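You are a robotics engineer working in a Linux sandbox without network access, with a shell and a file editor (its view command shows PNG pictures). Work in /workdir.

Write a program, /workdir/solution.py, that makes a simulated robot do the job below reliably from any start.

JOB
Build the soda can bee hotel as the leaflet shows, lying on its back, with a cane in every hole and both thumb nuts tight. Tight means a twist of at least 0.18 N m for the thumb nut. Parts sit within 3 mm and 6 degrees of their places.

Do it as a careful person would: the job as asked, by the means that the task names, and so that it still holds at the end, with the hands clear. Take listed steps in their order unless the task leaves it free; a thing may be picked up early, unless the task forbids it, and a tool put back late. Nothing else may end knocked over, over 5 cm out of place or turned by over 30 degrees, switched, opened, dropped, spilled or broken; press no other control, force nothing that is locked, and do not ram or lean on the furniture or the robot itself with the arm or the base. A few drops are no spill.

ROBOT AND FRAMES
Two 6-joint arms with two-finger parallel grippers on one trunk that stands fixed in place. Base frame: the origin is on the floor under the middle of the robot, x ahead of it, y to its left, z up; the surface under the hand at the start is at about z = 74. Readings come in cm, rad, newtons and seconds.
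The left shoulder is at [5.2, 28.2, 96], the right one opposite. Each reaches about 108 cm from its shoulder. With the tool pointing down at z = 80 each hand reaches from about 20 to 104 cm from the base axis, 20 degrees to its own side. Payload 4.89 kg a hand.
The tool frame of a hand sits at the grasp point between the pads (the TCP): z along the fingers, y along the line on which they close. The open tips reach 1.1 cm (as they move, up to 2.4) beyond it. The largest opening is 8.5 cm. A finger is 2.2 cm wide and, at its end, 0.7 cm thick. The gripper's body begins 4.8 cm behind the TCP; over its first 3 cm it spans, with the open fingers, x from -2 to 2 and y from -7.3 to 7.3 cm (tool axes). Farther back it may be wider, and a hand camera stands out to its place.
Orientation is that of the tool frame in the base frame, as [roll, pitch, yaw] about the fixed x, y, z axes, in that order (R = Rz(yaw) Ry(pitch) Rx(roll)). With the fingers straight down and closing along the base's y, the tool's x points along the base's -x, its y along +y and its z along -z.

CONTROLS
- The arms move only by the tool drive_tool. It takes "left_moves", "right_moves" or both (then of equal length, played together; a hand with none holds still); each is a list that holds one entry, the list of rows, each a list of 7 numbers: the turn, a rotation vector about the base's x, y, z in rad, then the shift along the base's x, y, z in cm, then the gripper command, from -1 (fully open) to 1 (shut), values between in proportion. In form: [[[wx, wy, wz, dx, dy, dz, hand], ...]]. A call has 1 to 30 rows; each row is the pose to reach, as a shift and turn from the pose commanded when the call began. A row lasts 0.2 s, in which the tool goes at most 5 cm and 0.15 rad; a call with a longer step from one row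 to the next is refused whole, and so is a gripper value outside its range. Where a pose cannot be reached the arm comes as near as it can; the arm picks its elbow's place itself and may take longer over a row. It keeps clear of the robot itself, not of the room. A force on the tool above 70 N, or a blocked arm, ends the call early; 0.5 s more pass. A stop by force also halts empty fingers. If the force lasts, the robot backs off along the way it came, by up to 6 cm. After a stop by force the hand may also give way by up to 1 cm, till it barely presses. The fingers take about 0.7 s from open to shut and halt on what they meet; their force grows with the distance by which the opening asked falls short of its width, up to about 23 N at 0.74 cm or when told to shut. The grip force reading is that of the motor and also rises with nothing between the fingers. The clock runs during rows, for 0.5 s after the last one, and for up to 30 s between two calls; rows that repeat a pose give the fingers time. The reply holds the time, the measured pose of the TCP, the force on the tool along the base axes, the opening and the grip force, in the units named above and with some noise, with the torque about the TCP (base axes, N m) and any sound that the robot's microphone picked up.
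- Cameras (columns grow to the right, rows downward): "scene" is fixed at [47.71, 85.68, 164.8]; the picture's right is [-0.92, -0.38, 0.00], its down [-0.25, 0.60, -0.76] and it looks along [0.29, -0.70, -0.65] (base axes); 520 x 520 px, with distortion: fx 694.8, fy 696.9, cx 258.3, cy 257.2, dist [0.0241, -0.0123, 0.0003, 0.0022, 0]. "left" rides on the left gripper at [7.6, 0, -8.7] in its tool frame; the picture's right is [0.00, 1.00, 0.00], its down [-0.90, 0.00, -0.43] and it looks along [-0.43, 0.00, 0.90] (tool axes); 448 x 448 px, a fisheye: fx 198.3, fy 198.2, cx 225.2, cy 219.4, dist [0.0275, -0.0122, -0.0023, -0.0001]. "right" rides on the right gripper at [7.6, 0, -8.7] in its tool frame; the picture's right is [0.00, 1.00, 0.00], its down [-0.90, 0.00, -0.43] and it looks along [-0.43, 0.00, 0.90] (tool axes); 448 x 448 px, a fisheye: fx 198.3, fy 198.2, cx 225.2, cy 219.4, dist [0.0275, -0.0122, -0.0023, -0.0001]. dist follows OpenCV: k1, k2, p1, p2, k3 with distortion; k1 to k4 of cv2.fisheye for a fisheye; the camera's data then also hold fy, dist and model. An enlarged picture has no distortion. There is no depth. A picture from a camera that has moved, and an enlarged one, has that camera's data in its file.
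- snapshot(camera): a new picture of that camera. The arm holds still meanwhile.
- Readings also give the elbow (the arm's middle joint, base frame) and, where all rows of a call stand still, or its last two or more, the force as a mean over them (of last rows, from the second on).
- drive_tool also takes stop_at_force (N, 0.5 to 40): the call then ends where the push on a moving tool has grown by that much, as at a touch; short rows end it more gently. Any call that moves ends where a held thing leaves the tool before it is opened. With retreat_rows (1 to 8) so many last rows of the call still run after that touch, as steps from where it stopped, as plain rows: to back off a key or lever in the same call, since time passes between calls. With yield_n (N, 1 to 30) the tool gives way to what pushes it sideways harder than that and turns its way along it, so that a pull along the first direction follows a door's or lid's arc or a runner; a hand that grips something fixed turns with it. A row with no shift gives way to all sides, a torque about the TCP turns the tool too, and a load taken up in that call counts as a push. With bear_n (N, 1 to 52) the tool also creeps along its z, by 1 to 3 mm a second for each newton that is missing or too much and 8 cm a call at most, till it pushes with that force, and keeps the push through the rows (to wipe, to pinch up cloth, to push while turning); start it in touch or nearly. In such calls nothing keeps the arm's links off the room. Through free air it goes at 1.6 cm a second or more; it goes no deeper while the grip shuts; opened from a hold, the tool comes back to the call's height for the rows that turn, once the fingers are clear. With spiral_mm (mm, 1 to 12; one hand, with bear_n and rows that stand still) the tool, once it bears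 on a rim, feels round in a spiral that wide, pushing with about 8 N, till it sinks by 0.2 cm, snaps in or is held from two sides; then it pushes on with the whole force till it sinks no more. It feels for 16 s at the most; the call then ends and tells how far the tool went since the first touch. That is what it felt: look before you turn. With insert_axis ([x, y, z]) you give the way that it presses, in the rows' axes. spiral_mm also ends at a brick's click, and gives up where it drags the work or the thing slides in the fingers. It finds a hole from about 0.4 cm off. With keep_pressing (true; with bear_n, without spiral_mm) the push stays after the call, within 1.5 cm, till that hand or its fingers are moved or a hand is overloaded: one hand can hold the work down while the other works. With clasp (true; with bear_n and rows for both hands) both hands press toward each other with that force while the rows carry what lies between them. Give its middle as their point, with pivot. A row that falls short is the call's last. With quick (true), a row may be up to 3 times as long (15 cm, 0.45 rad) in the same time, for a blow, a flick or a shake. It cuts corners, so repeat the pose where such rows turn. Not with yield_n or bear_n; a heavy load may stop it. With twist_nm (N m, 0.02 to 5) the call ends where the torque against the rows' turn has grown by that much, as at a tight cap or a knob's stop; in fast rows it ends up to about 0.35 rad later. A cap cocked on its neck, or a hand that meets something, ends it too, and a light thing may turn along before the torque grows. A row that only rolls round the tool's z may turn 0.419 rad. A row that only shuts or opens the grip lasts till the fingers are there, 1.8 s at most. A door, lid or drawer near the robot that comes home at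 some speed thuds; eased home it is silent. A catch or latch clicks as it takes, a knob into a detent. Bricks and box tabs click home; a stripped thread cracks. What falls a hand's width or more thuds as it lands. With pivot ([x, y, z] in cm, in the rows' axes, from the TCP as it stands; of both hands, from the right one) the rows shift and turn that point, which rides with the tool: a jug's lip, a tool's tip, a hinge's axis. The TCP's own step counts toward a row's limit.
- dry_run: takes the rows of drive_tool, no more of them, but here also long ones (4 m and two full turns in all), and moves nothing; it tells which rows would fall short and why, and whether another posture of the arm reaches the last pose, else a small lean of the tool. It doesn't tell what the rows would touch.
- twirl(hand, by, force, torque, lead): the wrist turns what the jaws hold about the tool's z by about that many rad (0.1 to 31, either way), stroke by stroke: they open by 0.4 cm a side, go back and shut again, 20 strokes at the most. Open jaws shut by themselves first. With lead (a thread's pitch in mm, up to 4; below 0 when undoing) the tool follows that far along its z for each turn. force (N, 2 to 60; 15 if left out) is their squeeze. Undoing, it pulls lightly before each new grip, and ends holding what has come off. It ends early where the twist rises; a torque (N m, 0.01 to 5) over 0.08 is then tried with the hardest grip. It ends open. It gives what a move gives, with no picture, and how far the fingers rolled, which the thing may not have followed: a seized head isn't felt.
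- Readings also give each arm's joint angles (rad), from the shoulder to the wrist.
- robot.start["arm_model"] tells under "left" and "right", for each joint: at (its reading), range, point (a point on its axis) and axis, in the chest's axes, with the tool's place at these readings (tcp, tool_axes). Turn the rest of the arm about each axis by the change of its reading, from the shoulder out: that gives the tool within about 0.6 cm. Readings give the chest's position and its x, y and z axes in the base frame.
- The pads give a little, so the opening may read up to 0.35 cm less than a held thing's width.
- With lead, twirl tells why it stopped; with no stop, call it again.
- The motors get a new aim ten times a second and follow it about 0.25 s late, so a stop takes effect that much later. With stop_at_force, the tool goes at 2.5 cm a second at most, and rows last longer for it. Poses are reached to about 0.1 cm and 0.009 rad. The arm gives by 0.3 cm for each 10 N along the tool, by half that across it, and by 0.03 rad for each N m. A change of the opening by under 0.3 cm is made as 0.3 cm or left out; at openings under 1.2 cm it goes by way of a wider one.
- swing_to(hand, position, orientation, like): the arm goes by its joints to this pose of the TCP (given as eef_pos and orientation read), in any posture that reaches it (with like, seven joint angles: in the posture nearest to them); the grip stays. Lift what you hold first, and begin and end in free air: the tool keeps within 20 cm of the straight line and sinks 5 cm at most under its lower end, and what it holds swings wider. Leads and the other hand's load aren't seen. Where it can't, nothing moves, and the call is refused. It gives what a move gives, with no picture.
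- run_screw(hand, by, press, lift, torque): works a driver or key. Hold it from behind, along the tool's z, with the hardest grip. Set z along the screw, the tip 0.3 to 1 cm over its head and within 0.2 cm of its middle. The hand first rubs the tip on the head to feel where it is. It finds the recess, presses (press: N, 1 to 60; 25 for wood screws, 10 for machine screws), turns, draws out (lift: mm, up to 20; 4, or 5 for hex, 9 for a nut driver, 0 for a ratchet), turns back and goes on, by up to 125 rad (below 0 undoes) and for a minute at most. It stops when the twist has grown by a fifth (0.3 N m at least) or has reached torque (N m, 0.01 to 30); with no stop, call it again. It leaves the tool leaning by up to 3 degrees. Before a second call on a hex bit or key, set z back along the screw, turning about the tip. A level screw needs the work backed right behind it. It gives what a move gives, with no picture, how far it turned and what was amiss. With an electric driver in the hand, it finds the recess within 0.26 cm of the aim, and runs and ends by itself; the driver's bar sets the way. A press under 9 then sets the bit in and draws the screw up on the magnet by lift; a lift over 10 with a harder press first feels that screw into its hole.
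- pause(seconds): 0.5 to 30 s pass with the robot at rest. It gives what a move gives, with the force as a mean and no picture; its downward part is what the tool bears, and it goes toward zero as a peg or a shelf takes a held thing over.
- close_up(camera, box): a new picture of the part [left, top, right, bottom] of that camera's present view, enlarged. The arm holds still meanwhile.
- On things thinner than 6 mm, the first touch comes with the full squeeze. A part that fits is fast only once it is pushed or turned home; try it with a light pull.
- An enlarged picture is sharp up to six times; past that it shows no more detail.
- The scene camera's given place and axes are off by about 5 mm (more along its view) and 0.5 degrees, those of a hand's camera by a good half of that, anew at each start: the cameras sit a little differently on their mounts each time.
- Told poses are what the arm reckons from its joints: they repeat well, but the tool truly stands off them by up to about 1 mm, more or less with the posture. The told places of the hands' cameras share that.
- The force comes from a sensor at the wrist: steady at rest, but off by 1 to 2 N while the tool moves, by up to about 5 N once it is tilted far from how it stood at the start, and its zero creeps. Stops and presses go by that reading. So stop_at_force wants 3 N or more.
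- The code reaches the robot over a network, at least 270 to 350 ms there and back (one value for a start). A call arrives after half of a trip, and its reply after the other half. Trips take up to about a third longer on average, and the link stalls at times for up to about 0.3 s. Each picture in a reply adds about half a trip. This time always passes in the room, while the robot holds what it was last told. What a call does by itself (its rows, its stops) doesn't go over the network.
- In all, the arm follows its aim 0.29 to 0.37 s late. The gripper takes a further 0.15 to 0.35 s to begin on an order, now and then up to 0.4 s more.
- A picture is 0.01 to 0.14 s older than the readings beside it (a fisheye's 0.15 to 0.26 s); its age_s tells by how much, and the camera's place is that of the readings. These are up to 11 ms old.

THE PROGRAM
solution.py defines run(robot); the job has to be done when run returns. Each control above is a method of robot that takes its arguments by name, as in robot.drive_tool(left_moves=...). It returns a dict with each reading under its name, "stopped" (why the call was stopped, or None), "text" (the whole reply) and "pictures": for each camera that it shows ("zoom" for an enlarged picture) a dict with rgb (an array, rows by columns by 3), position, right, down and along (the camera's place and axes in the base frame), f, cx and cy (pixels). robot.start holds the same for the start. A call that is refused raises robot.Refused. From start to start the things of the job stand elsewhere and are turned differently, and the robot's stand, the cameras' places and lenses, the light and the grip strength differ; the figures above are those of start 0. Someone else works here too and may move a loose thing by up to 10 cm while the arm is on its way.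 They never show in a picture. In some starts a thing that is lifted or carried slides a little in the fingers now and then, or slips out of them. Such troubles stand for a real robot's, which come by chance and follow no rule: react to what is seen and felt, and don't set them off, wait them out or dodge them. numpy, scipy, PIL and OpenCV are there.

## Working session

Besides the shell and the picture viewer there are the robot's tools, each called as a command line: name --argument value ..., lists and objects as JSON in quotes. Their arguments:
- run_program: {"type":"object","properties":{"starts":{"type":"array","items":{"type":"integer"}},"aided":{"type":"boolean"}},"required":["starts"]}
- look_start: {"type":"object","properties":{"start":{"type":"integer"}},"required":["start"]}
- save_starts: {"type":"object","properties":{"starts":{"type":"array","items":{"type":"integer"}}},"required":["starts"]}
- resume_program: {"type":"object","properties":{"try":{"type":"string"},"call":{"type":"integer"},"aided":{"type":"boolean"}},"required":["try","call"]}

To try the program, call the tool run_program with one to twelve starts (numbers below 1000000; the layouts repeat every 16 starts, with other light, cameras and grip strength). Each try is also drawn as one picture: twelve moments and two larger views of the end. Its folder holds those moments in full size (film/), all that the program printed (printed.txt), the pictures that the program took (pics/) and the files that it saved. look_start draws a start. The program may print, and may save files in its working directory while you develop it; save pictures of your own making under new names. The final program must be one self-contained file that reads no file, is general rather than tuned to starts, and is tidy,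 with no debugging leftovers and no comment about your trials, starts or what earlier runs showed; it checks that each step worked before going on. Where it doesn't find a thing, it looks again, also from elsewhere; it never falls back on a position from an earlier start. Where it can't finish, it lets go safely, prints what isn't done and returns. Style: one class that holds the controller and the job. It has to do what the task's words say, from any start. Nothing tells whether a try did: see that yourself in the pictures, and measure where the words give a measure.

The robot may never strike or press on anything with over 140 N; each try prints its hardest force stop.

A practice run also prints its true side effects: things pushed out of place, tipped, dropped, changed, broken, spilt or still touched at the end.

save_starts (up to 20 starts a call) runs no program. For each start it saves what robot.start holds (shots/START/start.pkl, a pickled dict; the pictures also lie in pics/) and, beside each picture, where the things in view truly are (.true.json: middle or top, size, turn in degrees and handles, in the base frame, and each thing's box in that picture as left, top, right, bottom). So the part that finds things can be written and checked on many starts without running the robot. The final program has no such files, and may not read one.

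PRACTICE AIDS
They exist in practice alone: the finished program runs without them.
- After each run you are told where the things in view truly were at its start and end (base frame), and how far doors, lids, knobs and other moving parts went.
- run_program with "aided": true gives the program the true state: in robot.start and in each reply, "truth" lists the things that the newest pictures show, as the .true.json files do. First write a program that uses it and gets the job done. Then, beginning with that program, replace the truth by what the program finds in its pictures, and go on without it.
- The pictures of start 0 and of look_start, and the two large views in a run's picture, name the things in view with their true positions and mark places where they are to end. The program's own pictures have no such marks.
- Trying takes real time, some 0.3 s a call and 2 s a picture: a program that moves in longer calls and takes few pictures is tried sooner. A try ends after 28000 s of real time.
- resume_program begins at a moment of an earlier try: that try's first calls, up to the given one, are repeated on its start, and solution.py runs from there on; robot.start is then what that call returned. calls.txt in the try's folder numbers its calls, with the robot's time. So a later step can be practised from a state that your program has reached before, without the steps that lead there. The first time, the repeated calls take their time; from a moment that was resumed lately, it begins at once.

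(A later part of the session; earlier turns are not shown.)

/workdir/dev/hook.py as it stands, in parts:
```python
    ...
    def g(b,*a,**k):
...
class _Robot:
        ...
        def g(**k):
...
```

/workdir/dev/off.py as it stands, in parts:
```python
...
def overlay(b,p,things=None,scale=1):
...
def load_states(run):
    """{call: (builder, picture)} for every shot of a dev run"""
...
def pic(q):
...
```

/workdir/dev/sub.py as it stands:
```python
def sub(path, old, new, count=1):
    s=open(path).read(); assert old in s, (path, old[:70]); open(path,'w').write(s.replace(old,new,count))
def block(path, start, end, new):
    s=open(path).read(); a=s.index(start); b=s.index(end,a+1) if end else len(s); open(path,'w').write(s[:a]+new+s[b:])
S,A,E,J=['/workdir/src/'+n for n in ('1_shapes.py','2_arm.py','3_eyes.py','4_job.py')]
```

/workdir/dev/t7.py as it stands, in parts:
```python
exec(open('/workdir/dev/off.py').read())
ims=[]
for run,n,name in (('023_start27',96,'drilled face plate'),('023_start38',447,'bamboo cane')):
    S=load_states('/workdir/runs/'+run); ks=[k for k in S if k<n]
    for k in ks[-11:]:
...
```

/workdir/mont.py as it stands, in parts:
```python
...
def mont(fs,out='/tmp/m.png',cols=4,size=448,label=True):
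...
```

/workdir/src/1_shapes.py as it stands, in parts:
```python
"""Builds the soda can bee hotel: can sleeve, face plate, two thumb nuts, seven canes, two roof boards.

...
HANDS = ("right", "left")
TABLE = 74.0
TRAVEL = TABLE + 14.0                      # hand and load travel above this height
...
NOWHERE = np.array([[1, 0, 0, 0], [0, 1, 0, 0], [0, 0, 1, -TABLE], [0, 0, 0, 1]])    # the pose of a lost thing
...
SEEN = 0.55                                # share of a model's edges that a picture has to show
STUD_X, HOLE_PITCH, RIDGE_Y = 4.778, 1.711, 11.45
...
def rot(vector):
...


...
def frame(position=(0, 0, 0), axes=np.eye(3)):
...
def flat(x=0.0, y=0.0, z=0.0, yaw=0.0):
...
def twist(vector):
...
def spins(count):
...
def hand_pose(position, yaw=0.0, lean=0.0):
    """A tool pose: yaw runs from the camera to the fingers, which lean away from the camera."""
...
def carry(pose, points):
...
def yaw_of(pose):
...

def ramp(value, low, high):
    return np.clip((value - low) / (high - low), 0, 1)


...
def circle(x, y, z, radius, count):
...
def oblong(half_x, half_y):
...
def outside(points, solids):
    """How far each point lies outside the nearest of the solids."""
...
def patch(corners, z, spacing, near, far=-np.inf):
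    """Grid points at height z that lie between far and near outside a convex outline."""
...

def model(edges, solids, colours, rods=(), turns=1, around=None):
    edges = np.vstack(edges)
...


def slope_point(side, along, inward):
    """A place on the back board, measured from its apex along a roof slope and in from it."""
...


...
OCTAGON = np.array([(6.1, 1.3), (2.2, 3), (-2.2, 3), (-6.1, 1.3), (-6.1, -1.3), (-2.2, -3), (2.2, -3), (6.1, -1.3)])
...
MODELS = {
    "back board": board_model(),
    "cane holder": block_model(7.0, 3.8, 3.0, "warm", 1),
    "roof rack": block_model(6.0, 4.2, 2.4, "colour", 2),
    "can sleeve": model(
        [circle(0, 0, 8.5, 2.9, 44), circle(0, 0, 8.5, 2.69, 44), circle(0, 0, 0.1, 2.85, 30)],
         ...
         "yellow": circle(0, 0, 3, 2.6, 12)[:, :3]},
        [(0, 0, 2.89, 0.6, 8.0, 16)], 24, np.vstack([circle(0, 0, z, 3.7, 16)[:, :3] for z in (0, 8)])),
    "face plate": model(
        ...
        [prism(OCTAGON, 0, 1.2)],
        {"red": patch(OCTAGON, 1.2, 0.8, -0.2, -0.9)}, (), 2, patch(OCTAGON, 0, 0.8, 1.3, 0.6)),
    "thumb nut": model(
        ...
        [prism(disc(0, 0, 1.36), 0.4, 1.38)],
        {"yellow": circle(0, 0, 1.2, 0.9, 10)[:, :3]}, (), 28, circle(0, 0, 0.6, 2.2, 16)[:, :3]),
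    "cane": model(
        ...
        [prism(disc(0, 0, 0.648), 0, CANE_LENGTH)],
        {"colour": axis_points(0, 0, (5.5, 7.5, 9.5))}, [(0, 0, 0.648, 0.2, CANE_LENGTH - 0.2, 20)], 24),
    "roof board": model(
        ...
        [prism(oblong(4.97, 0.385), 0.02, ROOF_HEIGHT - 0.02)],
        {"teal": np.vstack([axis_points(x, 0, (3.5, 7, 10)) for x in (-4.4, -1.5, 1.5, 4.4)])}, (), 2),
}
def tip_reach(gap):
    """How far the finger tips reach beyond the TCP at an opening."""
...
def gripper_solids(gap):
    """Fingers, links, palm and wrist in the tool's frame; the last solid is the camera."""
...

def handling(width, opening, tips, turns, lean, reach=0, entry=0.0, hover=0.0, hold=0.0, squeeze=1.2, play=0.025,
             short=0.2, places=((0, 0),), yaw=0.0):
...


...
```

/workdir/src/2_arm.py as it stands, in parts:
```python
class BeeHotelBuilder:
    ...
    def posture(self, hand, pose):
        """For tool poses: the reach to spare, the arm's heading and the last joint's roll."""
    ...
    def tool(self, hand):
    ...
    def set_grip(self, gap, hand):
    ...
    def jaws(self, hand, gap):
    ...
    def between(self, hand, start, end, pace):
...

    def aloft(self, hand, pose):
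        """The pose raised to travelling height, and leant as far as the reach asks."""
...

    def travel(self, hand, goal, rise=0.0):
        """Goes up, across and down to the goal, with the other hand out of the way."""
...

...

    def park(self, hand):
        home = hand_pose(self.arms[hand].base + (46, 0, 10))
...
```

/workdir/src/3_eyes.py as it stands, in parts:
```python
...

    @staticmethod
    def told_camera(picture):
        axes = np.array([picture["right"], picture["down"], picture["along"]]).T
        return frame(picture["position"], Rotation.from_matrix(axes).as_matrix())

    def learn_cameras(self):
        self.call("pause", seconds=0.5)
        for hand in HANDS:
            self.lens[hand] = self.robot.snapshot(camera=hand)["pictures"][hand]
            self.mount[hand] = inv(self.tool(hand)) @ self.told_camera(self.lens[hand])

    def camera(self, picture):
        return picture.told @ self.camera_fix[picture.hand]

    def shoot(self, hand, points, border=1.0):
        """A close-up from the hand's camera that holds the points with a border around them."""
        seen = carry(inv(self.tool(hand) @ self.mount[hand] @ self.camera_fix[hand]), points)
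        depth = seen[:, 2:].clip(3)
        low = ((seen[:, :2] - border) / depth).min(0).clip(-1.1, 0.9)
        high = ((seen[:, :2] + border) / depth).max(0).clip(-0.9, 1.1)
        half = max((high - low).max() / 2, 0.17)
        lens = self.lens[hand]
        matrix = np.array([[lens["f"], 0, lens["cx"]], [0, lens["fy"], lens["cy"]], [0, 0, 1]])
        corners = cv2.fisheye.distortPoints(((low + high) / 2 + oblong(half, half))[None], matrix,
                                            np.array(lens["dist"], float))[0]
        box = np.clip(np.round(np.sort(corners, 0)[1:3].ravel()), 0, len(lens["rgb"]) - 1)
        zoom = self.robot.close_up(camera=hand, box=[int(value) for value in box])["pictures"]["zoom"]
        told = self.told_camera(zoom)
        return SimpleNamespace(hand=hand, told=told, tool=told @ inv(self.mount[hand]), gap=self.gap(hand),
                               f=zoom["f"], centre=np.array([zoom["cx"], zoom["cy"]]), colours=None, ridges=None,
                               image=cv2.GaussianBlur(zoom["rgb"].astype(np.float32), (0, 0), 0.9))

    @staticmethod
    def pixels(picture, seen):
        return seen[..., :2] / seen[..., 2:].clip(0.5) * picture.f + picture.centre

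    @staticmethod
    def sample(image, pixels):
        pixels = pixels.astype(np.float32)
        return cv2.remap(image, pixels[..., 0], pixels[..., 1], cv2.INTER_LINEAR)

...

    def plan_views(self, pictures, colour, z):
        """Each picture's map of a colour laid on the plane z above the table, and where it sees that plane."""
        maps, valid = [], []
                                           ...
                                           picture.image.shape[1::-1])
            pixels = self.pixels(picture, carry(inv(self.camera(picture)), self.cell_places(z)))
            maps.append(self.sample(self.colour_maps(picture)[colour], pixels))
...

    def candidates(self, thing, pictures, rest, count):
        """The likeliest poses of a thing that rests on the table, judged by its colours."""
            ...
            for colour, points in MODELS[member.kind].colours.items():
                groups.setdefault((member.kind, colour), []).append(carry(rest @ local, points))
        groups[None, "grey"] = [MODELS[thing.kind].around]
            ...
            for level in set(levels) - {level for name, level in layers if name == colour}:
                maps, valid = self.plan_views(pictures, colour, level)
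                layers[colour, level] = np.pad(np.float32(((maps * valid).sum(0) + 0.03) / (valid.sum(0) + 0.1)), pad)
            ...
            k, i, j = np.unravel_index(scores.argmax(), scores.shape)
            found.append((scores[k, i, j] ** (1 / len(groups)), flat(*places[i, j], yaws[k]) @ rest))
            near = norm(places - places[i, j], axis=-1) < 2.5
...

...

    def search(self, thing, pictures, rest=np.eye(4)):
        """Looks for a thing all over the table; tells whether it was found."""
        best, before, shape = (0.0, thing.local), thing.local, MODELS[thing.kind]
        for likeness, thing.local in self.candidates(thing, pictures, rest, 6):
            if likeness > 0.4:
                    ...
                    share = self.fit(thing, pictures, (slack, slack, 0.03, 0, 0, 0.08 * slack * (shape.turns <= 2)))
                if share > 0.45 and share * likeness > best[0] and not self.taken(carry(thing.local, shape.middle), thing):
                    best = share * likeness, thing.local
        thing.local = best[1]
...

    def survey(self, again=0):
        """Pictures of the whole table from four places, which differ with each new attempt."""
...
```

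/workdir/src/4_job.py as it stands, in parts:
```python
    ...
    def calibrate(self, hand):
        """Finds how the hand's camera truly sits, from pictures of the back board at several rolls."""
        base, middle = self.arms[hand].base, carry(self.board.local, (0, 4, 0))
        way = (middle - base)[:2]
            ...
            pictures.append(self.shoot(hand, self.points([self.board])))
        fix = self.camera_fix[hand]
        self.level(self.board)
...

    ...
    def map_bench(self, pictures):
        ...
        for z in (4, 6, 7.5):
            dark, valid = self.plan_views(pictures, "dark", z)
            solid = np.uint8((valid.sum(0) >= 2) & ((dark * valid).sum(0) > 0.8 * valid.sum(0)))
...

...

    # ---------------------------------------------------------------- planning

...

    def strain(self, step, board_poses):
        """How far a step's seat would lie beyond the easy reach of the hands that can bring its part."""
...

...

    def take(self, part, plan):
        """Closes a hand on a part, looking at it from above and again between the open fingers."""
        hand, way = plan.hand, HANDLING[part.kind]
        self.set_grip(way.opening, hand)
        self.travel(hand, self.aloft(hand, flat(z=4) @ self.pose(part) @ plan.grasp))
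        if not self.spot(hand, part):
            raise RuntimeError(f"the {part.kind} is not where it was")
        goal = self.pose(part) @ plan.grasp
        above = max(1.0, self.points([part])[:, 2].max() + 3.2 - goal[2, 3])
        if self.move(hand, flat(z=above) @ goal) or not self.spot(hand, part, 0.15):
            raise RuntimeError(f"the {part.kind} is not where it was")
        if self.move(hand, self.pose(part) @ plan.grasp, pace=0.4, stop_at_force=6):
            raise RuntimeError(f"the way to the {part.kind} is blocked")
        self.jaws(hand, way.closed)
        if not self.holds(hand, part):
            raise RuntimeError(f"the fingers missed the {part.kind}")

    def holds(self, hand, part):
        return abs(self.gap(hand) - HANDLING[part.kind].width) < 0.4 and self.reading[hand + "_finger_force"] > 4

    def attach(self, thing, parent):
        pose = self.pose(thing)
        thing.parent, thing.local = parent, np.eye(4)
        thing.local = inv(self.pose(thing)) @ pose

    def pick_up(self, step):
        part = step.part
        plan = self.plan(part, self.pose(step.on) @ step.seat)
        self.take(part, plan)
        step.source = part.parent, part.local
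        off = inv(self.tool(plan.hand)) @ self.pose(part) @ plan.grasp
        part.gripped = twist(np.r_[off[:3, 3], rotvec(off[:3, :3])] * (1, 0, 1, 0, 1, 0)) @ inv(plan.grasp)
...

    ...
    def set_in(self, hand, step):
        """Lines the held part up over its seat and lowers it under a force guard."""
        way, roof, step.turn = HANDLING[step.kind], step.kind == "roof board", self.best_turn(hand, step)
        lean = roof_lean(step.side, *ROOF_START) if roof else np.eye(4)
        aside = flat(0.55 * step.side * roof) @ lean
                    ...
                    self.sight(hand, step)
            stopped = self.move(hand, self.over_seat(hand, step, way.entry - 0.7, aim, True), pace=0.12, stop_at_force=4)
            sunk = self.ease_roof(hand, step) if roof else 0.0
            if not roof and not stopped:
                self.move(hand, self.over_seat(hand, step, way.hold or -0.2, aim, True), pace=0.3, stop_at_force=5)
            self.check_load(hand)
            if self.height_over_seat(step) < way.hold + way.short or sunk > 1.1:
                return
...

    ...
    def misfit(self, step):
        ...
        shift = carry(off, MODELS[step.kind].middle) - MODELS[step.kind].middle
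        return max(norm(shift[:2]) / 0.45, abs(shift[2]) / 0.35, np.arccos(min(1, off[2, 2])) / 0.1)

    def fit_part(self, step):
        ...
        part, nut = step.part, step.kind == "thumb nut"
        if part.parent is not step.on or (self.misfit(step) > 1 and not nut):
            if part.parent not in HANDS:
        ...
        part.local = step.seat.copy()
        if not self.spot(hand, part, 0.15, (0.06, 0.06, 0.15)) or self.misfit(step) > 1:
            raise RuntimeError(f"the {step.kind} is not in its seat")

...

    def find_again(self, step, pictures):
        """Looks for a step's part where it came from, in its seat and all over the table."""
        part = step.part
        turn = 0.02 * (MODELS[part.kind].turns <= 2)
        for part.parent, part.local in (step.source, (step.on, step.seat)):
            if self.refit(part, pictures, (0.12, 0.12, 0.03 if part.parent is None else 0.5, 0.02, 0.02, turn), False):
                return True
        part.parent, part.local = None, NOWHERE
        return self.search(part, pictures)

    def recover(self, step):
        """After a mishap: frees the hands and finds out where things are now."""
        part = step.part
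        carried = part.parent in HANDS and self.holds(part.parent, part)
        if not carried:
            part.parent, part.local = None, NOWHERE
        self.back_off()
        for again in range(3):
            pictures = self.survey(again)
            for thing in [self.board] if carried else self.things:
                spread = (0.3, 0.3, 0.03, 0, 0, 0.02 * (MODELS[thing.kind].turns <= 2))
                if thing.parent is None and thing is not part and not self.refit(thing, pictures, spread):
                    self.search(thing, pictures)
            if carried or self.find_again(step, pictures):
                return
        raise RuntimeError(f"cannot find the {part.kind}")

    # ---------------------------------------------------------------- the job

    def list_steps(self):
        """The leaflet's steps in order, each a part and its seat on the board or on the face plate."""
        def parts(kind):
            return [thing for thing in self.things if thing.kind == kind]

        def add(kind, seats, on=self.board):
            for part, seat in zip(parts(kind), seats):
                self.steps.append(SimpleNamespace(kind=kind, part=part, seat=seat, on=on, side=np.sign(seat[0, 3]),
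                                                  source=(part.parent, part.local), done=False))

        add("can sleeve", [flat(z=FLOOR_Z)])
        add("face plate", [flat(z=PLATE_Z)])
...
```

```bash
cd /workdir; mkdir -p bak; cp -r src bak/src_023; python3 - <<'E'
exec(open('/workdir/dev/sub.py').read())
# ---------------- shapes
sub(S,'''def ramp(value, low, high):''','''def tilt_of(pose, sign=1):
    """The angle between a pose's z and the vertical, upward or, with a negative sign, downward."""
    return np.arccos(np.clip(sign * pose[..., 2, 2], -1, 1))


def ramp(value, low, high):''')
block(S,'def model(','def slope_point','''def model(edges, solids, colours, rods=(), turns=1, around=None, tint=None, twin=(np.pi, 0, 0)):
    """A thing's edges, convex solids, points of each colour and upright rods. It looks the same in so many turns
    about its z, has bare table at the points around it and much the same outline when turned by twin."""
    edges = np.vstack(edges)
    points = np.vstack([edges[:, :3], *colours.values()]
                       + [circle(x, y, z, radius, 6)[:, :3] for x, y, radius, low, high, _ in rods
                          for z in np.linspace(low, high, 4)])
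    middle = (points.min(0) + points.max(0)) / 2
    return SimpleNamespace(edges=edges, solids=np.array(solids), colours=colours, rods=rods, turns=turns,
                           around=around, tint=tint, points=points, middle=middle,
                           radius=norm(points - middle, axis=1).max(), twin=frame(middle, rot(twin)) @ frame(-middle),
                           flip=frame(middle, rot([np.pi, 0, 0])) @ frame(-middle))


''')
sub(S,"for z in (0, 8)])),","for z in (0, 8)]),\n        \"yellow\"),")
sub(S,"patch(OCTAGON, 0, 0.8, 1.3, 0.6)),","patch(OCTAGON, 0, 0.8, 1.3, 0.6), \"red\"),")
sub(S,"circle(0, 0, 0.6, 2.2, 16)[:, :3]),","circle(0, 0, 0.6, 2.2, 16)[:, :3], \"yellow\"),")
sub(S,"CANE_LENGTH - 0.2, 20)], 24),","CANE_LENGTH - 0.2, 20)], 24,\n        tint=\"yellow\"),")
sub(S,"for x in (-4.4, -1.5, 1.5, 4.4)])}, (), 2),","for x in (-4.4, -1.5, 1.5, 4.4)])}, (), 2,\n        tint=\"teal\", twin=(0, np.pi / 2, 0)),")
block(S,'def handling(',None,'''def finger_tips(gap):
    return np.c_[oblong(1.13, gap / 2 + 0.75), np.full(4, tip_reach(gap))]


HAND_CORNERS = np.vstack([np.c_[corners, np.full(4, z)] for corners, z in (
    (oblong(2.0, 7.0), -5.0), (oblong(3.9, 3.9), -7.6), (oblong(4.0, 2.2) + (6.8, 0), -7.4))])


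def grasp_ring(width, turns, lean, tips, past=np.inf):
    """Leaning grasps all around a part's z. The finger tips reach down to the height tips on it,
    and sideways by no more than past beyond its axis."""
    cos, sin = np.cos(lean), abs(np.sin(lean))
    pads = (np.sign(lean) * min(0, past - 0.6 * sin - 1.13 * cos), 0, tips + 0.6 * cos + 1.13 * sin)
    return spins(turns) @ hand_pose(pads, 0, lean) @ flat(z=0.6 - tip_reach(width))


def handling(width, opening, tips, turns, lean, steep=(), past=np.inf, flips=False, handle=np.eye(4), squeeze=1.2,
             reach=0, entry=0.0, hover=0.0, play=0.025, clear=0.0, short=0.2, sure=SEEN):
    """How a part is taken and set in.

    It is held with the finger tips at the height tips, or steeply at one of the heights steep once it has fallen
    over; with flips, either end may be its top. reach is how far from an arm its seat may be. Above that seat
    it is lined up to within play at hover and meets the rim at entry. It is let go where the finger tips are
    down to clear, or by short above that, and is then to show the share sure of its edges.
    """
    usual = [grasp_ring(width, turns, tilt, tips) for tilt in np.arange(-lean * (turns == 2), lean + 0.01, 0.1)]
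    more = [grasp_ring(width, turns, sign * tilt, height, past)
            for height in steep for sign in (1, -1) for tilt in (0.6, 0.8, 1.0, 1.2)]
    return SimpleNamespace(width=width, opening=opening, closed=max(0.0, width - squeeze), inset=tip_reach(width) - 0.6,
                           grasps=handle @ usual, all_grasps=handle @ (usual + more), flips=flips, reach=reach,
                           entry=entry, hover=max(hover, entry + 0.3), play=play, clear=clear, short=short, sure=sure)


def release_height(way, grasps):
    """How far above its seat a part has to be let go when it is held with these grasps."""
    return np.maximum(0, way.clear - carry(grasps, finger_tips(way.width))[..., 2].min(-1))


HANDLING = {
    "back board": handling(2.06, 5.0, 8.2, 4, 0.6, handle=flat(0, RIDGE_Y, 0, np.pi / 4)),
    "can sleeve": handling(5.8, 8.0, 6.1, 24, 0.5, steep=[5.2], squeeze=0.35, reach=94, entry=0.85, short=0.4),
    "face plate": handling(6.0, 8.0, 0.2, 2, 0.4, flips=True, reach=91, entry=2.35, short=0.4),
    "thumb nut": handling(2.7, 4.6, 0.45, 24, 0.0, reach=87, entry=1.15, short=0.8),
    "cane": handling(1.3, 2.6, 8.7, 24, 0.5, steep=[7.4, 5.4, 3.4], past=0.5, flips=True, reach=90, entry=9.3,
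                     hover=10.7, play=0.05, clear=10.65, short=0.6, sure=0.75),
    "roof board": handling(0.8, 2.6, 7.2, 2, 0.5, steep=[6.6], past=-0.5, flips=True, reach=87, entry=1.3,
                           hover=2.1, play=0.04, short=0.6),
}
''')
# ---------------- arm
block(A,'    def aloft(','    def travel(','''    def dip(self, hand, pose):
        """How far the hand and its load reach below the travelling height in a pose."""
        points, load = np.vstack([finger_tips(8.5), HAND_CORNERS]), self.load(hand)
        if load:
            points = np.vstack([points, carry(load.local, MODELS[load.kind].points)])
        return max(0, TRAVEL - carry(pose, points)[:, 2].min())

    def aloft(self, hand, pose):
        """The pose raised to travelling height, and leant as far as the reach asks."""
        across = np.cross(pose[:3, 3] - self.arms[hand].base, [0, 0, 1])
        for lean in np.arange(0, 0.8, 0.05):
            raised = frame(pose[:3, 3], rot(across / norm(across) * lean) @ pose[:3, :3])
            raised[2, 3] += self.dip(hand, raised)
            if self.posture(hand, raised)[0] > 1.0:
                break
        return raised

''')
block(A,'    def travel(','    def park(','''    def travel(self, hand, goal):
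        """Flies to the goal with the other hand out of the way."""
        self.park(HANDS[hand == HANDS[0]])
        self.fly(hand, goal)

    def fly(self, hand, goal):
        """Goes up, across and down to the goal."""
        route, ends = [self.tool(hand)], [self.aloft(hand, self.tool(hand)), self.aloft(hand, goal)]
        sag = max(self.dip(hand, pose) for pose in self.between(hand, *ends, 3.5))
        for pose in flat(z=max(0, sag - 0.5)) @ ends:
            if not np.allclose(pose, route[-1], atol=0.02) and not np.allclose(pose, goal, atol=0.02):
                route.append(pose)
        self.move(hand, *route[1:], goal)

''')
# ---------------- eyes
sub(E,'''    def plan_views(self, pictures, colour, z):
        """Each picture's map of a colour laid on the plane z above the table, and where it sees that plane."""''',
'''    def look_up(self, pictures, colour, places):
        """How much of a colour each picture shows at a grid of places, and which of them it sees."""''')
sub(E,"carry(inv(self.camera(picture)), self.cell_places(z)))","carry(inv(self.camera(picture)), places))")
sub(E,"self.plan_views(pictures, colour, level)","self.look_up(pictures, colour, self.cell_places(level))")
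sub(J,'self.plan_views(pictures, "dark", z)','self.look_up(pictures, "dark", self.cell_places(z))')
sub(E,"def candidates(self, thing, pictures, rest, count):","def candidates(self, thing, pictures, count):")
sub(E,"carry(rest @ local, points)","carry(local, points)")
sub(E,"yaws[k]) @ rest))","yaws[k])))")
sub(E,"def search(self, thing, pictures, rest=np.eye(4)):","def search(self, thing, pictures):")
sub(E,"self.candidates(thing, pictures, rest, 6)","self.candidates(thing, pictures, 6)")
sub(E,'''                if share > 0.45 and share * likeness > best[0] and not self.taken(carry(thing.local, shape.middle), thing):
''','''                free = not self.taken(carry(thing.local, shape.middle), thing)
                if free and share > 0.45 and share * likeness > best[0]:
''')
sub(E,'''    def survey(self, again=0):''','''    def mark_strays(self, part, picture):
        """Maps where a picture shows a part's colour that no other thing accounts for."""
        tint = MODELS[part.kind].tint
        stray = self.colour_maps(picture)[tint].copy()
        for thing in self.things:
            if thing is not part and MODELS[thing.kind].tint == tint:
                pixels = self.pixels(picture, carry(inv(self.camera(picture)), self.points([thing])))
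                hull = cv2.convexHull(np.int32(pixels))
                cv2.polylines(cv2.fillConvexPoly(stray, hull, 0), [hull], True, 0, 4)
        picture.colours["stray"] = cv2.GaussianBlur(stray, (0, 0), 1.5)

    def guesses(self, part, pictures, count=3):
        """Poses at any tilt in which a part covers the most stray colour, bred from random ones."""
        def cover(places):
            maps, valid = self.look_up(pictures, "stray", places)
            return (maps * valid).sum(0) / (valid.sum(0) + 0.5) * (places[..., 2] > TABLE)

        for picture in pictures:
            self.mark_strays(part, picture)
        shape, chance, found = MODELS[part.kind], np.random.default_rng(0), []
        body = chance.uniform(shape.points.min(0), shape.points.max(0), (600, 3))
        body = body[outside(body, shape.solids) < -0.1][:80] - shape.middle
        scatter = np.r_[0.25 + 0.12 * np.ptp(body, axis=0), 0.3, 0.3, 0.3]
        places = np.vstack([self.cell_places(z)[::2, ::2] for z in np.arange(0.7, 14, 0.9)])
        weights, places = cover(places).ravel() ** 4 + 1e-9, places.reshape(-1, 3)
        for _ in range(count):
            poses = frame(chance.choice(places, 4000, p=weights / weights.sum()),
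                          Rotation.from_quat(chance.normal(size=(4000, 4))).as_matrix())
            for step in np.geomspace(1, 0.06, 10):
                best = poses[np.argsort(-cover(carry(poses, body)).mean(1))[:60]]
                poses = np.vstack([best, best.repeat(20, 0) @ twist(step * scatter * chance.normal(size=(1200, 6)))])
            found.append(best[0] @ frame(-shape.middle))
            weights[norm(places - best[0, :3, 3], axis=1) < shape.radius + 2] = 1e-9
        return found

    def circle_over(self, hand, thing, stations):
        """Close-ups of a thing from above, one for each roll of the hand and height over the travelling height."""
        base = self.arms[hand].base[:2]
        way = carry(self.pose(thing), MODELS[thing.kind].middle)[:2] - base
        place, pictures = base + way * min(1, 83 / norm(way)), []
        heading = self.posture(hand, hand_pose((*place, TRAVEL)))[1]
        for roll, height in stations:
            self.travel(hand, hand_pose((*place, TRAVEL + height), heading + roll))
            pictures.append(self.shoot(hand, self.points([thing]), 1.5))
        return pictures

    def survey(self, again=0):''')
# ---------------- job
block(J,'        base, middle = self.arms[hand].base, carry(self.board.local','        fix = self.camera_fix[hand]',
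'''        pictures = self.circle_over(hand, self.board, ((-2.4, 8), (-1.2, 4), (0, 8), (1.2, 4), (2.4, 8)))
''')
block(J,'''    @staticmethod
    def level(thing):''','    # ---------------------------------------------------------------- planning','''    @staticmethod
    def level(thing):
        """Takes a thing that seems nearly upright to be exactly so, and a tilted round one to have its y level.
        Tells whether it stands on the table."""
        shape, axis = MODELS[thing.kind], thing.local[:3, 2]
        middle, upright = carry(thing.local, shape.middle), tilt_of(thing.local) * shape.radius < 0.35
        if upright:
            thing.local = flat(*middle, yaw_of(thing.local)) @ frame(-shape.middle)
        elif shape.turns > 2:
            axes = rot([0, 0, np.arctan2(axis[1], axis[0])]) @ rot([0, tilt_of(thing.local), 0])
            thing.local = frame(middle, axes) @ frame(-shape.middle)
        standing = upright and abs(thing.local[2, 3] - TABLE) < 0.35
        if standing:
            thing.local[2, 3] = TABLE
        return standing

    def spot(self, hand, thing, slack=0.4, spread=(0.1, 0.1, 0.03), needed=SEEN):
        """Measures a thing anew from where the hand is, and first whatever it stands on."""
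        root = self.root(thing)
        pictures = [self.shoot(hand, self.points([root, thing]))]
        if thing is not root:
            pictures.append(self.shoot(hand, self.points([thing])))
        turn = 0.08 * slack * (MODELS[root.kind].turns <= 2)
        freedom = (0.03, 0, 0, turn) if self.level(root) else (0.06, 0.012, 0.012, 0.08 * slack)
        seen = self.refit(root, pictures, (slack, slack, *freedom), root is not self.board)
        if seen and thing is not root:
            turn = 0.01 * (MODELS[thing.kind].turns <= 2)
            seen = self.refit(thing, pictures, (*spread, 0.015, 0.015, turn), False, needed)
        return seen

    def inspect(self, part):
        """Measures a loose part in every direction from three sides; tells whether it is there."""
        hand = min(HANDS, key=lambda hand: norm(self.arms[hand].base - part.local[:3, 3]))
        pictures, fits = self.circle_over(hand, part, ((-2.0, 5), (0, 3), (2.0, 5))), []
        for part.local in (part.local, part.local @ MODELS[part.kind].twin):
            for slack in (1, 0.3):
                share = self.fit(part, pictures, slack * np.repeat([0.15, 0.15 / MODELS[part.kind].radius], 3))
            fits.append((share, part.local))
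        share, part.local = max(fits, key=lambda fit: fit[0] + 0.02 * fit[1][2, 2])
        self.level(part)
        return share >= HANDLING[part.kind].sure

''')
block(J,'''    @staticmethod
    def crowding_cost(''','    def strain(','''    @staticmethod
    def crowding_cost(poses, gap, obstacles):
        middle = poses[..., :3, 3].reshape(-1, 3).mean(0)
        near = obstacles[(norm((obstacles - middle)[:, :2], axis=1) < 22) & (obstacles[:, 2] > middle[2] - 5)]
        room, solids = carry(poses, HAND_CORNERS)[..., 2].min(-1) - TABLE, gripper_solids(gap)
        possible = (room > 0.3) & (carry(poses, finger_tips(gap))[..., 2].min(-1) > TABLE - 0.1) & (
            tilt_of(poses, -1) < 1.3)
        room[possible] = np.minimum(room[possible], [outside(carry(inv(pose), near), solids).min(initial=9)
                                                     for pose in poses[possible]])
        return np.where(possible, 2 * np.maximum(0, 1.2 - room) ** 2 + 8 * ramp(-room, -0.3, 0.2), 99)

    def plan(self, part, seat):
        """The best free hand and grasp to bring a part to a seat, and which way up the part is taken to be."""
        way, pose, plans = HANDLING[part.kind], self.pose(part), []
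        obstacles, fallen = self.obstacles(None if part is self.board else part), 0.3 < tilt_of(pose) < np.pi - 0.3
        grasps = way.all_grasps if fallen else way.grasps
        leans, release = -np.arcsin(grasps[..., 2, 0]), release_height(way, grasps)
        places = seat @ grasps
        place_cost = leans ** 2 - 0.5 * leans + 0.3 * release
        if part is not self.board:
            place_cost += self.crowding_cost(frame(release[..., None] * (0, 0, 1)) @ places, way.width + 1.0, obstacles)
        for flip in (np.eye(4), MODELS[part.kind].flip)[:1 + way.flips]:
            picks = pose @ flip @ grasps
            pick_cost = tilt_of(picks, -1) ** 2 + np.max([self.crowding_cost(flat(z=z) @ picks, way.opening, obstacles)
                                                         for z in (0, 3, 6)[:1 + 2 * fallen]], 0)
            for hand in (hand for hand in HANDS if not self.load(hand)):
                costs = ((pick_cost + self.reach_cost(hand, picks))[:, :, None]
                         + (place_cost + self.reach_cost(hand, places))[:, None, :])
                if part is self.board:
                    costs = costs + 99 * (1 - np.eye(4))
                best = np.unravel_index(costs.argmin(), costs.shape)
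                plans.append(SimpleNamespace(cost=costs.min(), hand=hand, flip=flip, grasp=grasps[best[:2]]))
        return min(plans, key=lambda plan: plan.cost)

    def best_turn(self, hand, step, release):
        """How to turn the held part about its own axis, so that the hand has reach and room at the seat."""
        way, turns = HANDLING[step.kind], spins(HANDLING[step.kind].grasps.shape[1])
        places = flat(z=release) @ self.pose(step.on) @ step.seat @ turns @ inv(step.part.local)
        return turns[np.argmin(self.reach_cost(hand, places)
                               + self.crowding_cost(places, way.width + 1.0, self.obstacles(step.part)))]

''')
block(J,'    def take(','    def holds(','''    def take(self, part, plan):
        """Closes a hand on a part, looking at it from above and again between the open fingers."""
        hand, way = plan.hand, HANDLING[part.kind]
        if plan.cost > 90:
            raise RuntimeError(f"the {part.kind} lies where the fingers cannot take it")
        part.local = part.local @ plan.flip
        goal = self.pose(part) @ plan.grasp
        self.set_grip(way.opening, hand)
        self.travel(hand, self.aloft(hand, flat(z=4) @ goal))
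        if not self.spot(hand, part):
            raise RuntimeError(f"the {part.kind} is not where it was")
        goal = self.pose(part) @ plan.grasp
        up = np.cross(goal[:3, 1], np.cross([0, 0, 1], goal[:3, 1]))
        up /= norm(up)
        above = frame(up * max(1.0, ((self.points([part]) - goal[:3, 3]) @ up).max() + 3.2)) @ goal
        if self.move(hand, above, pace=0.5, stop_at_force=8) or not self.spot(hand, part, 0.15):
            raise RuntimeError(f"the {part.kind} is not where it was")
        goal = self.pose(part) @ plan.grasp
        if self.move(hand, goal, pace=0.4, stop_at_force=6):
            if norm((self.tool(hand) - goal)[:3, 3]) > 0.5:
                raise RuntimeError(f"the way to the {part.kind} is blocked")
            self.rise(hand, 0.15)
        self.jaws(hand, way.closed)
        if not self.holds(hand, part):
            raise RuntimeError(f"the fingers missed the {part.kind}")

''')
sub(J,"        step.source = part.parent, part.local\n","        step.source = SimpleNamespace(parent=part.parent, local=part.local, tool=self.tool(plan.hand))\n")
sub(J,'''        way, roof, step.turn = HANDLING[step.kind], step.kind == "roof board", self.best_turn(hand, step)
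''','''        way, roof = HANDLING[step.kind], step.kind == "roof board"
        release = release_height(way, inv(step.part.local))
        step.turn = self.best_turn(hand, step, release)
''')
sub(J,'''            stopped = self.move(hand, self.over_seat(hand, step, way.entry - 0.7, aim, True), pace=0.12, stop_at_force=4)
''','''            entered = self.over_seat(hand, step, way.entry - 0.7, aim, True)
            stopped = self.move(hand, entered, pace=0.12, stop_at_force=4)
''')
sub(J,"way.hold or -0.2","release or -0.2")
sub(J,"< way.hold + way.short","< release + way.short")
sub(J,'''np.arccos(min(1, off[2, 2])) / 0.1)''','''tilt_of(off) / 0.1)''')
sub(J,"if not self.spot(hand, part, 0.15, (0.06, 0.06, 0.15)) or self.misfit(step) > 1:","if not self.spot(hand, part, 0.15, (0.06, 0.06, 0.15), HANDLING[step.kind].sure) or self.misfit(step) > 1:")
sub(J,"if part.parent is not step.on or (self.misfit(step) > 1 and not nut):","if part.parent is not step.on:")
block(J,'    def find_again(','    # ---------------------------------------------------------------- the job','''    def find_again(self, step, pictures):
        """Looks for a step's part in its seat, where it came from and wherever it may have fallen."""
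        part, options = step.part, []
        seat, spread = self.pose(step.on) @ step.seat, np.repeat([0.3, 0.3 / MODELS[part.kind].radius], 3)
        for part.local in (seat, self.pose(step.source)):
            options.append((self.fit(part, pictures, 0.3 * spread) + 0.05, part.local))
        for part.local in self.guesses(part, pictures):
            options.append((self.fit(part, pictures, spread), part.local))
        for share, part.local in sorted(options, key=lambda option: -option[0]):
            if share > 0.45 and self.inspect(part):
                height = self.height_over_seat(step)
                if part.kind == "thumb nut" and 0 < height < 1.0:
                    part.local = flat(z=-height) @ part.local
                    seated, part.local = self.misfit(step) <= 1, flat(z=height) @ part.local
                else:
                    seated = self.misfit(step) <= 1
                if seated:
                    self.attach(part, step.on)
                return True
        part.local = NOWHERE
        return False

    def recover(self, step):
        """After a mishap: frees the hands and finds out where things are now."""
        part = step.part
        carried = part.parent in HANDS and self.holds(part.parent, part)
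        if not carried:
            part.parent, part.local = None, NOWHERE
        self.back_off()
        for again in range(3):
            pictures = self.survey(again)
            for thing in [self.board] if carried else self.things:
                spread = (0.3, 0.3, 0.03, 0, 0, 0.02 * (MODELS[thing.kind].turns <= 2))
                if thing.parent is None and thing is not part and not self.refit(thing, pictures, spread):
                    self.search(thing, pictures)
            if carried or self.find_again(step, pictures):
                return
        raise RuntimeError(f"cannot find the {part.kind}")

''')
sub(J,"source=(part.parent, part.local), done=False))","source=SimpleNamespace(**vars(part)), done=False))")
E
cat > dev/t_stray.py <<'E'
exec(open('/workdir/dev/off.py').read())
def desc(b,t):
    p=b.pose(t); return f"{np.round(carry(p,MODELS[t.kind].middle),1)} tilt {np.degrees(tilt_of(p)):.0f}"
ims=[]
for run,ks,kind in (('023_start38',[431,432,434,435,438,439,441,442],'cane'),('023_start27',[99,100,102,103,106,107,109,110],'face plate'),('022_start27',[452,453,455,456,459,460,462,463],'roof board'),('022_start28',[691,692,694,695,698,699,701,702],'roof board')):
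    st=load_states('/workdir/runs/'+run); P=[pic(st[k][1]) for k in ks if k in st]; b=st[ks[-1]][0]
    T=[o for o in b.reading['truth'] if o['tilt']>5][0]; print(run,len(P),T['centre'],T['tilt'])
    parts=[t for t in b.things if t.kind==kind]
    part=next((t for t in parts if t.parent is None),parts[-1]); part.parent=None; part.local=NOWHERE
    t0=time.time(); G=b.guesses(part,P); print(' time',round(time.time()-t0,1)); best=(0,)
    for part.local in G:
        d=desc(b,part); t0=time.time(); s=b.fit(part,P,np.repeat([.3,.3/MODELS[kind].radius],3)); print('  ',d,'->',desc(b,part),round(s,2),round(time.time()-t0,1))
        if s>best[0]: best=(s,part.local)
    part.local=best[1]
    for p in sorted(P,key=lambda p:-len(b.visible_edges(part,p,False)))[:3]: ims.append(overlay(b,p,[part]))
    step=[s for s in b.steps if s.kind==kind][-1]; on=b.things[step.on.number]
    b.level(part); t0=time.time(); pl=b.plan(part,b.pose(on)@step.seat); g=part.local@pl.flip@pl.grasp
    print('  plan',pl.hand,round(pl.cost,1),'lean',np.round(-np.arcsin(pl.grasp[2,0]),2),'at',np.round(pl.grasp[:3,3],1),'tool z',np.round(g[:3,2],2),round(time.time()-t0,1))
mont.mont(ims,cols=4,size=448)
E
timeout 500 python3 dev/t_stray.py
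```

```text
023_start38 8 [88.4, -1.0, 76.5] 68
 time 2.0
   [88.  -1.1 76.8] tilt 117 -> [88.1 -1.1 76.5] tilt 111 0.87 0.4
   [ 86.9 -51.   77.6] tilt 133 -> [ 86.6 -51.6  78. ] tilt 133 0.57 0.1
   [ 86.8 -50.8  77.7] tilt 47 -> [ 86.7 -51.5  78. ] tilt 47 0.5 0.1
  plan left 4.2 lean 1.2 at [-1.9  1.1  7.4] tool z [ 0.   -0.78 -0.62] 1.9
023_start27 8 [76.5, -5.0, 75.4] 9
 time 1.7
   [75.9 -4.3 76.3] tilt 107 -> [75.5 -4.3 75.3] tilt 106 0.42 0.5
   [ 85.6 -48.9  78.3] tilt 34 -> [ 85.  -48.5  77.6] tilt 37 0.35 0.2
   [ 84.7 -48.2  79.1] tilt 37 -> [ 84.1 -47.8  78.5] tilt 38 0.26 0.1
  plan right 101.4 lean 0.4 at [ 0.5 -0.   2.5] tool z [-0.31  0.9  -0.3 ] 0.0
022_start27 8 [83.3, -11.5, 77.1] 93
 time 1.7
   [ 83.3 -11.4  76.9] tilt 113 -> [ 83.2 -11.6  77.3] tilt 97 0.75 0.4
   [ 82.5 -10.4  78.5] tilt 139 -> [ 83.3 -11.2  79.5] tilt 139 0.25 0.3
   [ 82.1 -10.9  78.2] tilt 80 -> [ 82.5 -10.6  78. ] tilt 83 0.22 0.2
  plan right 101.1 lean -0.0 at [0.  0.  9.7] tool z [ 0.55 -0.83 -0.12] 0.0
022_start28 8 [81.0, -9.5, 81.8] 46
 time 1.8
   [81.5 -9.4 81.5] tilt 142 -> [81.3 -9.8 81.3] tilt 145 0.45 0.5
   [81.7 -9.3 80.6] tilt 108 -> [80.7 -8.8 79.6] tilt 107 0.31 0.2
   [83.  -9.6 79.1] tilt 98 -> [82.9 -9.2 78.7] tilt 101 0.32 0.3
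  plan right 0.5 lean 0.1 at [-0.2  0.   9.8] tool z [ 0.58  0.31 -0.76] 0.0
```

```bash
cd /workdir; python3 - <<'E'
exec(open('/workdir/dev/sub.py').read())
block(E,'    def guesses(','    def circle_over(','''    def overlap(self, pictures, points):
        """For bodies given by their points: how much stray colour their images cover, less what else they do."""
        total = 0
        for picture in pictures:
            pixels = self.pixels(picture, carry(inv(self.camera(picture)), points))
            offsets = pixels - pixels.mean(1, keepdims=True)
            area = np.sqrt(abs(np.linalg.det(np.swapaxes(offsets, 1, 2) @ offsets)))
            total += area * self.sample((picture.colours["stray"] - 0.35) * picture.clear, pixels).mean(1)
        return total * ramp(points[..., 2].min(1), TABLE - 1, TABLE)

    def guesses(self, part, pictures, count=3):
        """Poses at any tilt in which a part best explains the stray colour, bred from random ones."""
        for picture in pictures:
            self.mark_strays(part, picture)
        shape, chance, found = MODELS[part.kind], np.random.default_rng(0), []
        body = chance.uniform(shape.points.min(0), shape.points.max(0), (600, 3))
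        body = body[outside(body, shape.solids) < 0][:100] - shape.middle
        scatter = np.r_[0.3 + 0.1 * np.ptp(body, axis=0), 0.3, 0.3, 0.3]
        places = np.vstack([self.cell_places(z)[::2, ::2] for z in np.arange(0.7, 14, 0.9)])
        maps, valid = self.look_up(pictures, "stray", places)
        weights, places = ((maps * valid).sum(0) / (valid.sum(0) + 1)).ravel() ** 5 + 1e-9, places.reshape(-1, 3)
        for _ in range(count):
            poses = frame(chance.choice(places, 6000, p=weights / weights.sum()),
                          Rotation.from_quat(chance.normal(size=(6000, 4))).as_matrix())
            for step in np.geomspace(1, 0.06, 14):
                best = poses[np.argsort(-self.overlap(pictures, carry(poses, body)))[:60]]
                poses = np.vstack([best, best.repeat(20, 0) @ twist(step * scatter * chance.normal(size=(1200, 6)))])
            found.append(best[0] @ frame(-shape.middle))
            weights[norm(places - best[0, :3, 3], axis=1) < shape.radius + 2] = 1e-9
        return found

''')
E
timeout 500 python3 dev/t_stray.py
```

```text
023_start38 8 [88.4, -1.0, 76.5] 68
 time 4.4
   [88.  -1.2 76.7] tilt 110 -> [88.1 -1.1 76.5] tilt 111 0.87 0.5
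   [84.1 23.  76.4] tilt 101 -> [84.7 23.3 76.2] tilt 93 0.0 0.1
   [ 88.7 -49.4  78.3] tilt 49 -> [ 88.3 -49.5  78.4] tilt 50 0.4 0.1
  plan left 4.2 lean 1.2 at [-1.9  1.1  7.4] tool z [ 0.01 -0.78 -0.62] 1.8
023_start27 8 [76.5, -5.0, 75.4] 9
 time 4.1
   [76.5 -5.1 75.6] tilt 18 -> [76.6 -5.  75.2] tilt 8 0.79 0.4
   [75.7 -4.6 77.3] tilt 171 -> [76.2 -5.2 76.5] tilt 170 0.63 0.2
   [ 79.  -44.9  83.4] tilt 134 -> [ 80.  -44.7  83.5] tilt 136 0.39 0.1
  plan right 1.1 lean 0.4 at [-0.5  0.   2.5] tool z [ 0.35  0.38 -0.86] 0.0
022_start27 8 [83.3, -11.5, 77.1] 93
 time 4.3
   [ 83.2 -11.5  77. ] tilt 89 -> [ 83.2 -11.5  77.1] tilt 88 0.76 0.4
   [ 81.1 -10.6  81.1] tilt 137 -> [ 81.2 -10.6  80.6] tilt 134 0.33 0.2
   [78.9 -8.4 83.8] tilt 121 -> [78.8 -7.7 83.9] tilt 126 0.34 0.2
  plan right 101.6 lean -0.0 at [0.  0.  9.7] tool z [ 0.56 -0.83 -0.04] 0.0
022_start28 8 [81.0, -9.5, 81.8] 46
 time 4.1
   [80.9 -9.7 81.9] tilt 51 -> [80.8 -9.4 81.9] tilt 47 0.89 0.5
   [ 83.7 -11.7  78.2] tilt 85 -> [ 83.8 -11.4  78.1] tilt 84 0.25 0.2
   [80.3 -9.5 82.8] tilt 134 -> [80.7 -9.3 82.5] tilt 137 0.66 0.3
  plan right 4.8 lean 0.6 at [-2.8  0.   9.3] tool z [-0.12 -0.17 -0.98] 0.0
```

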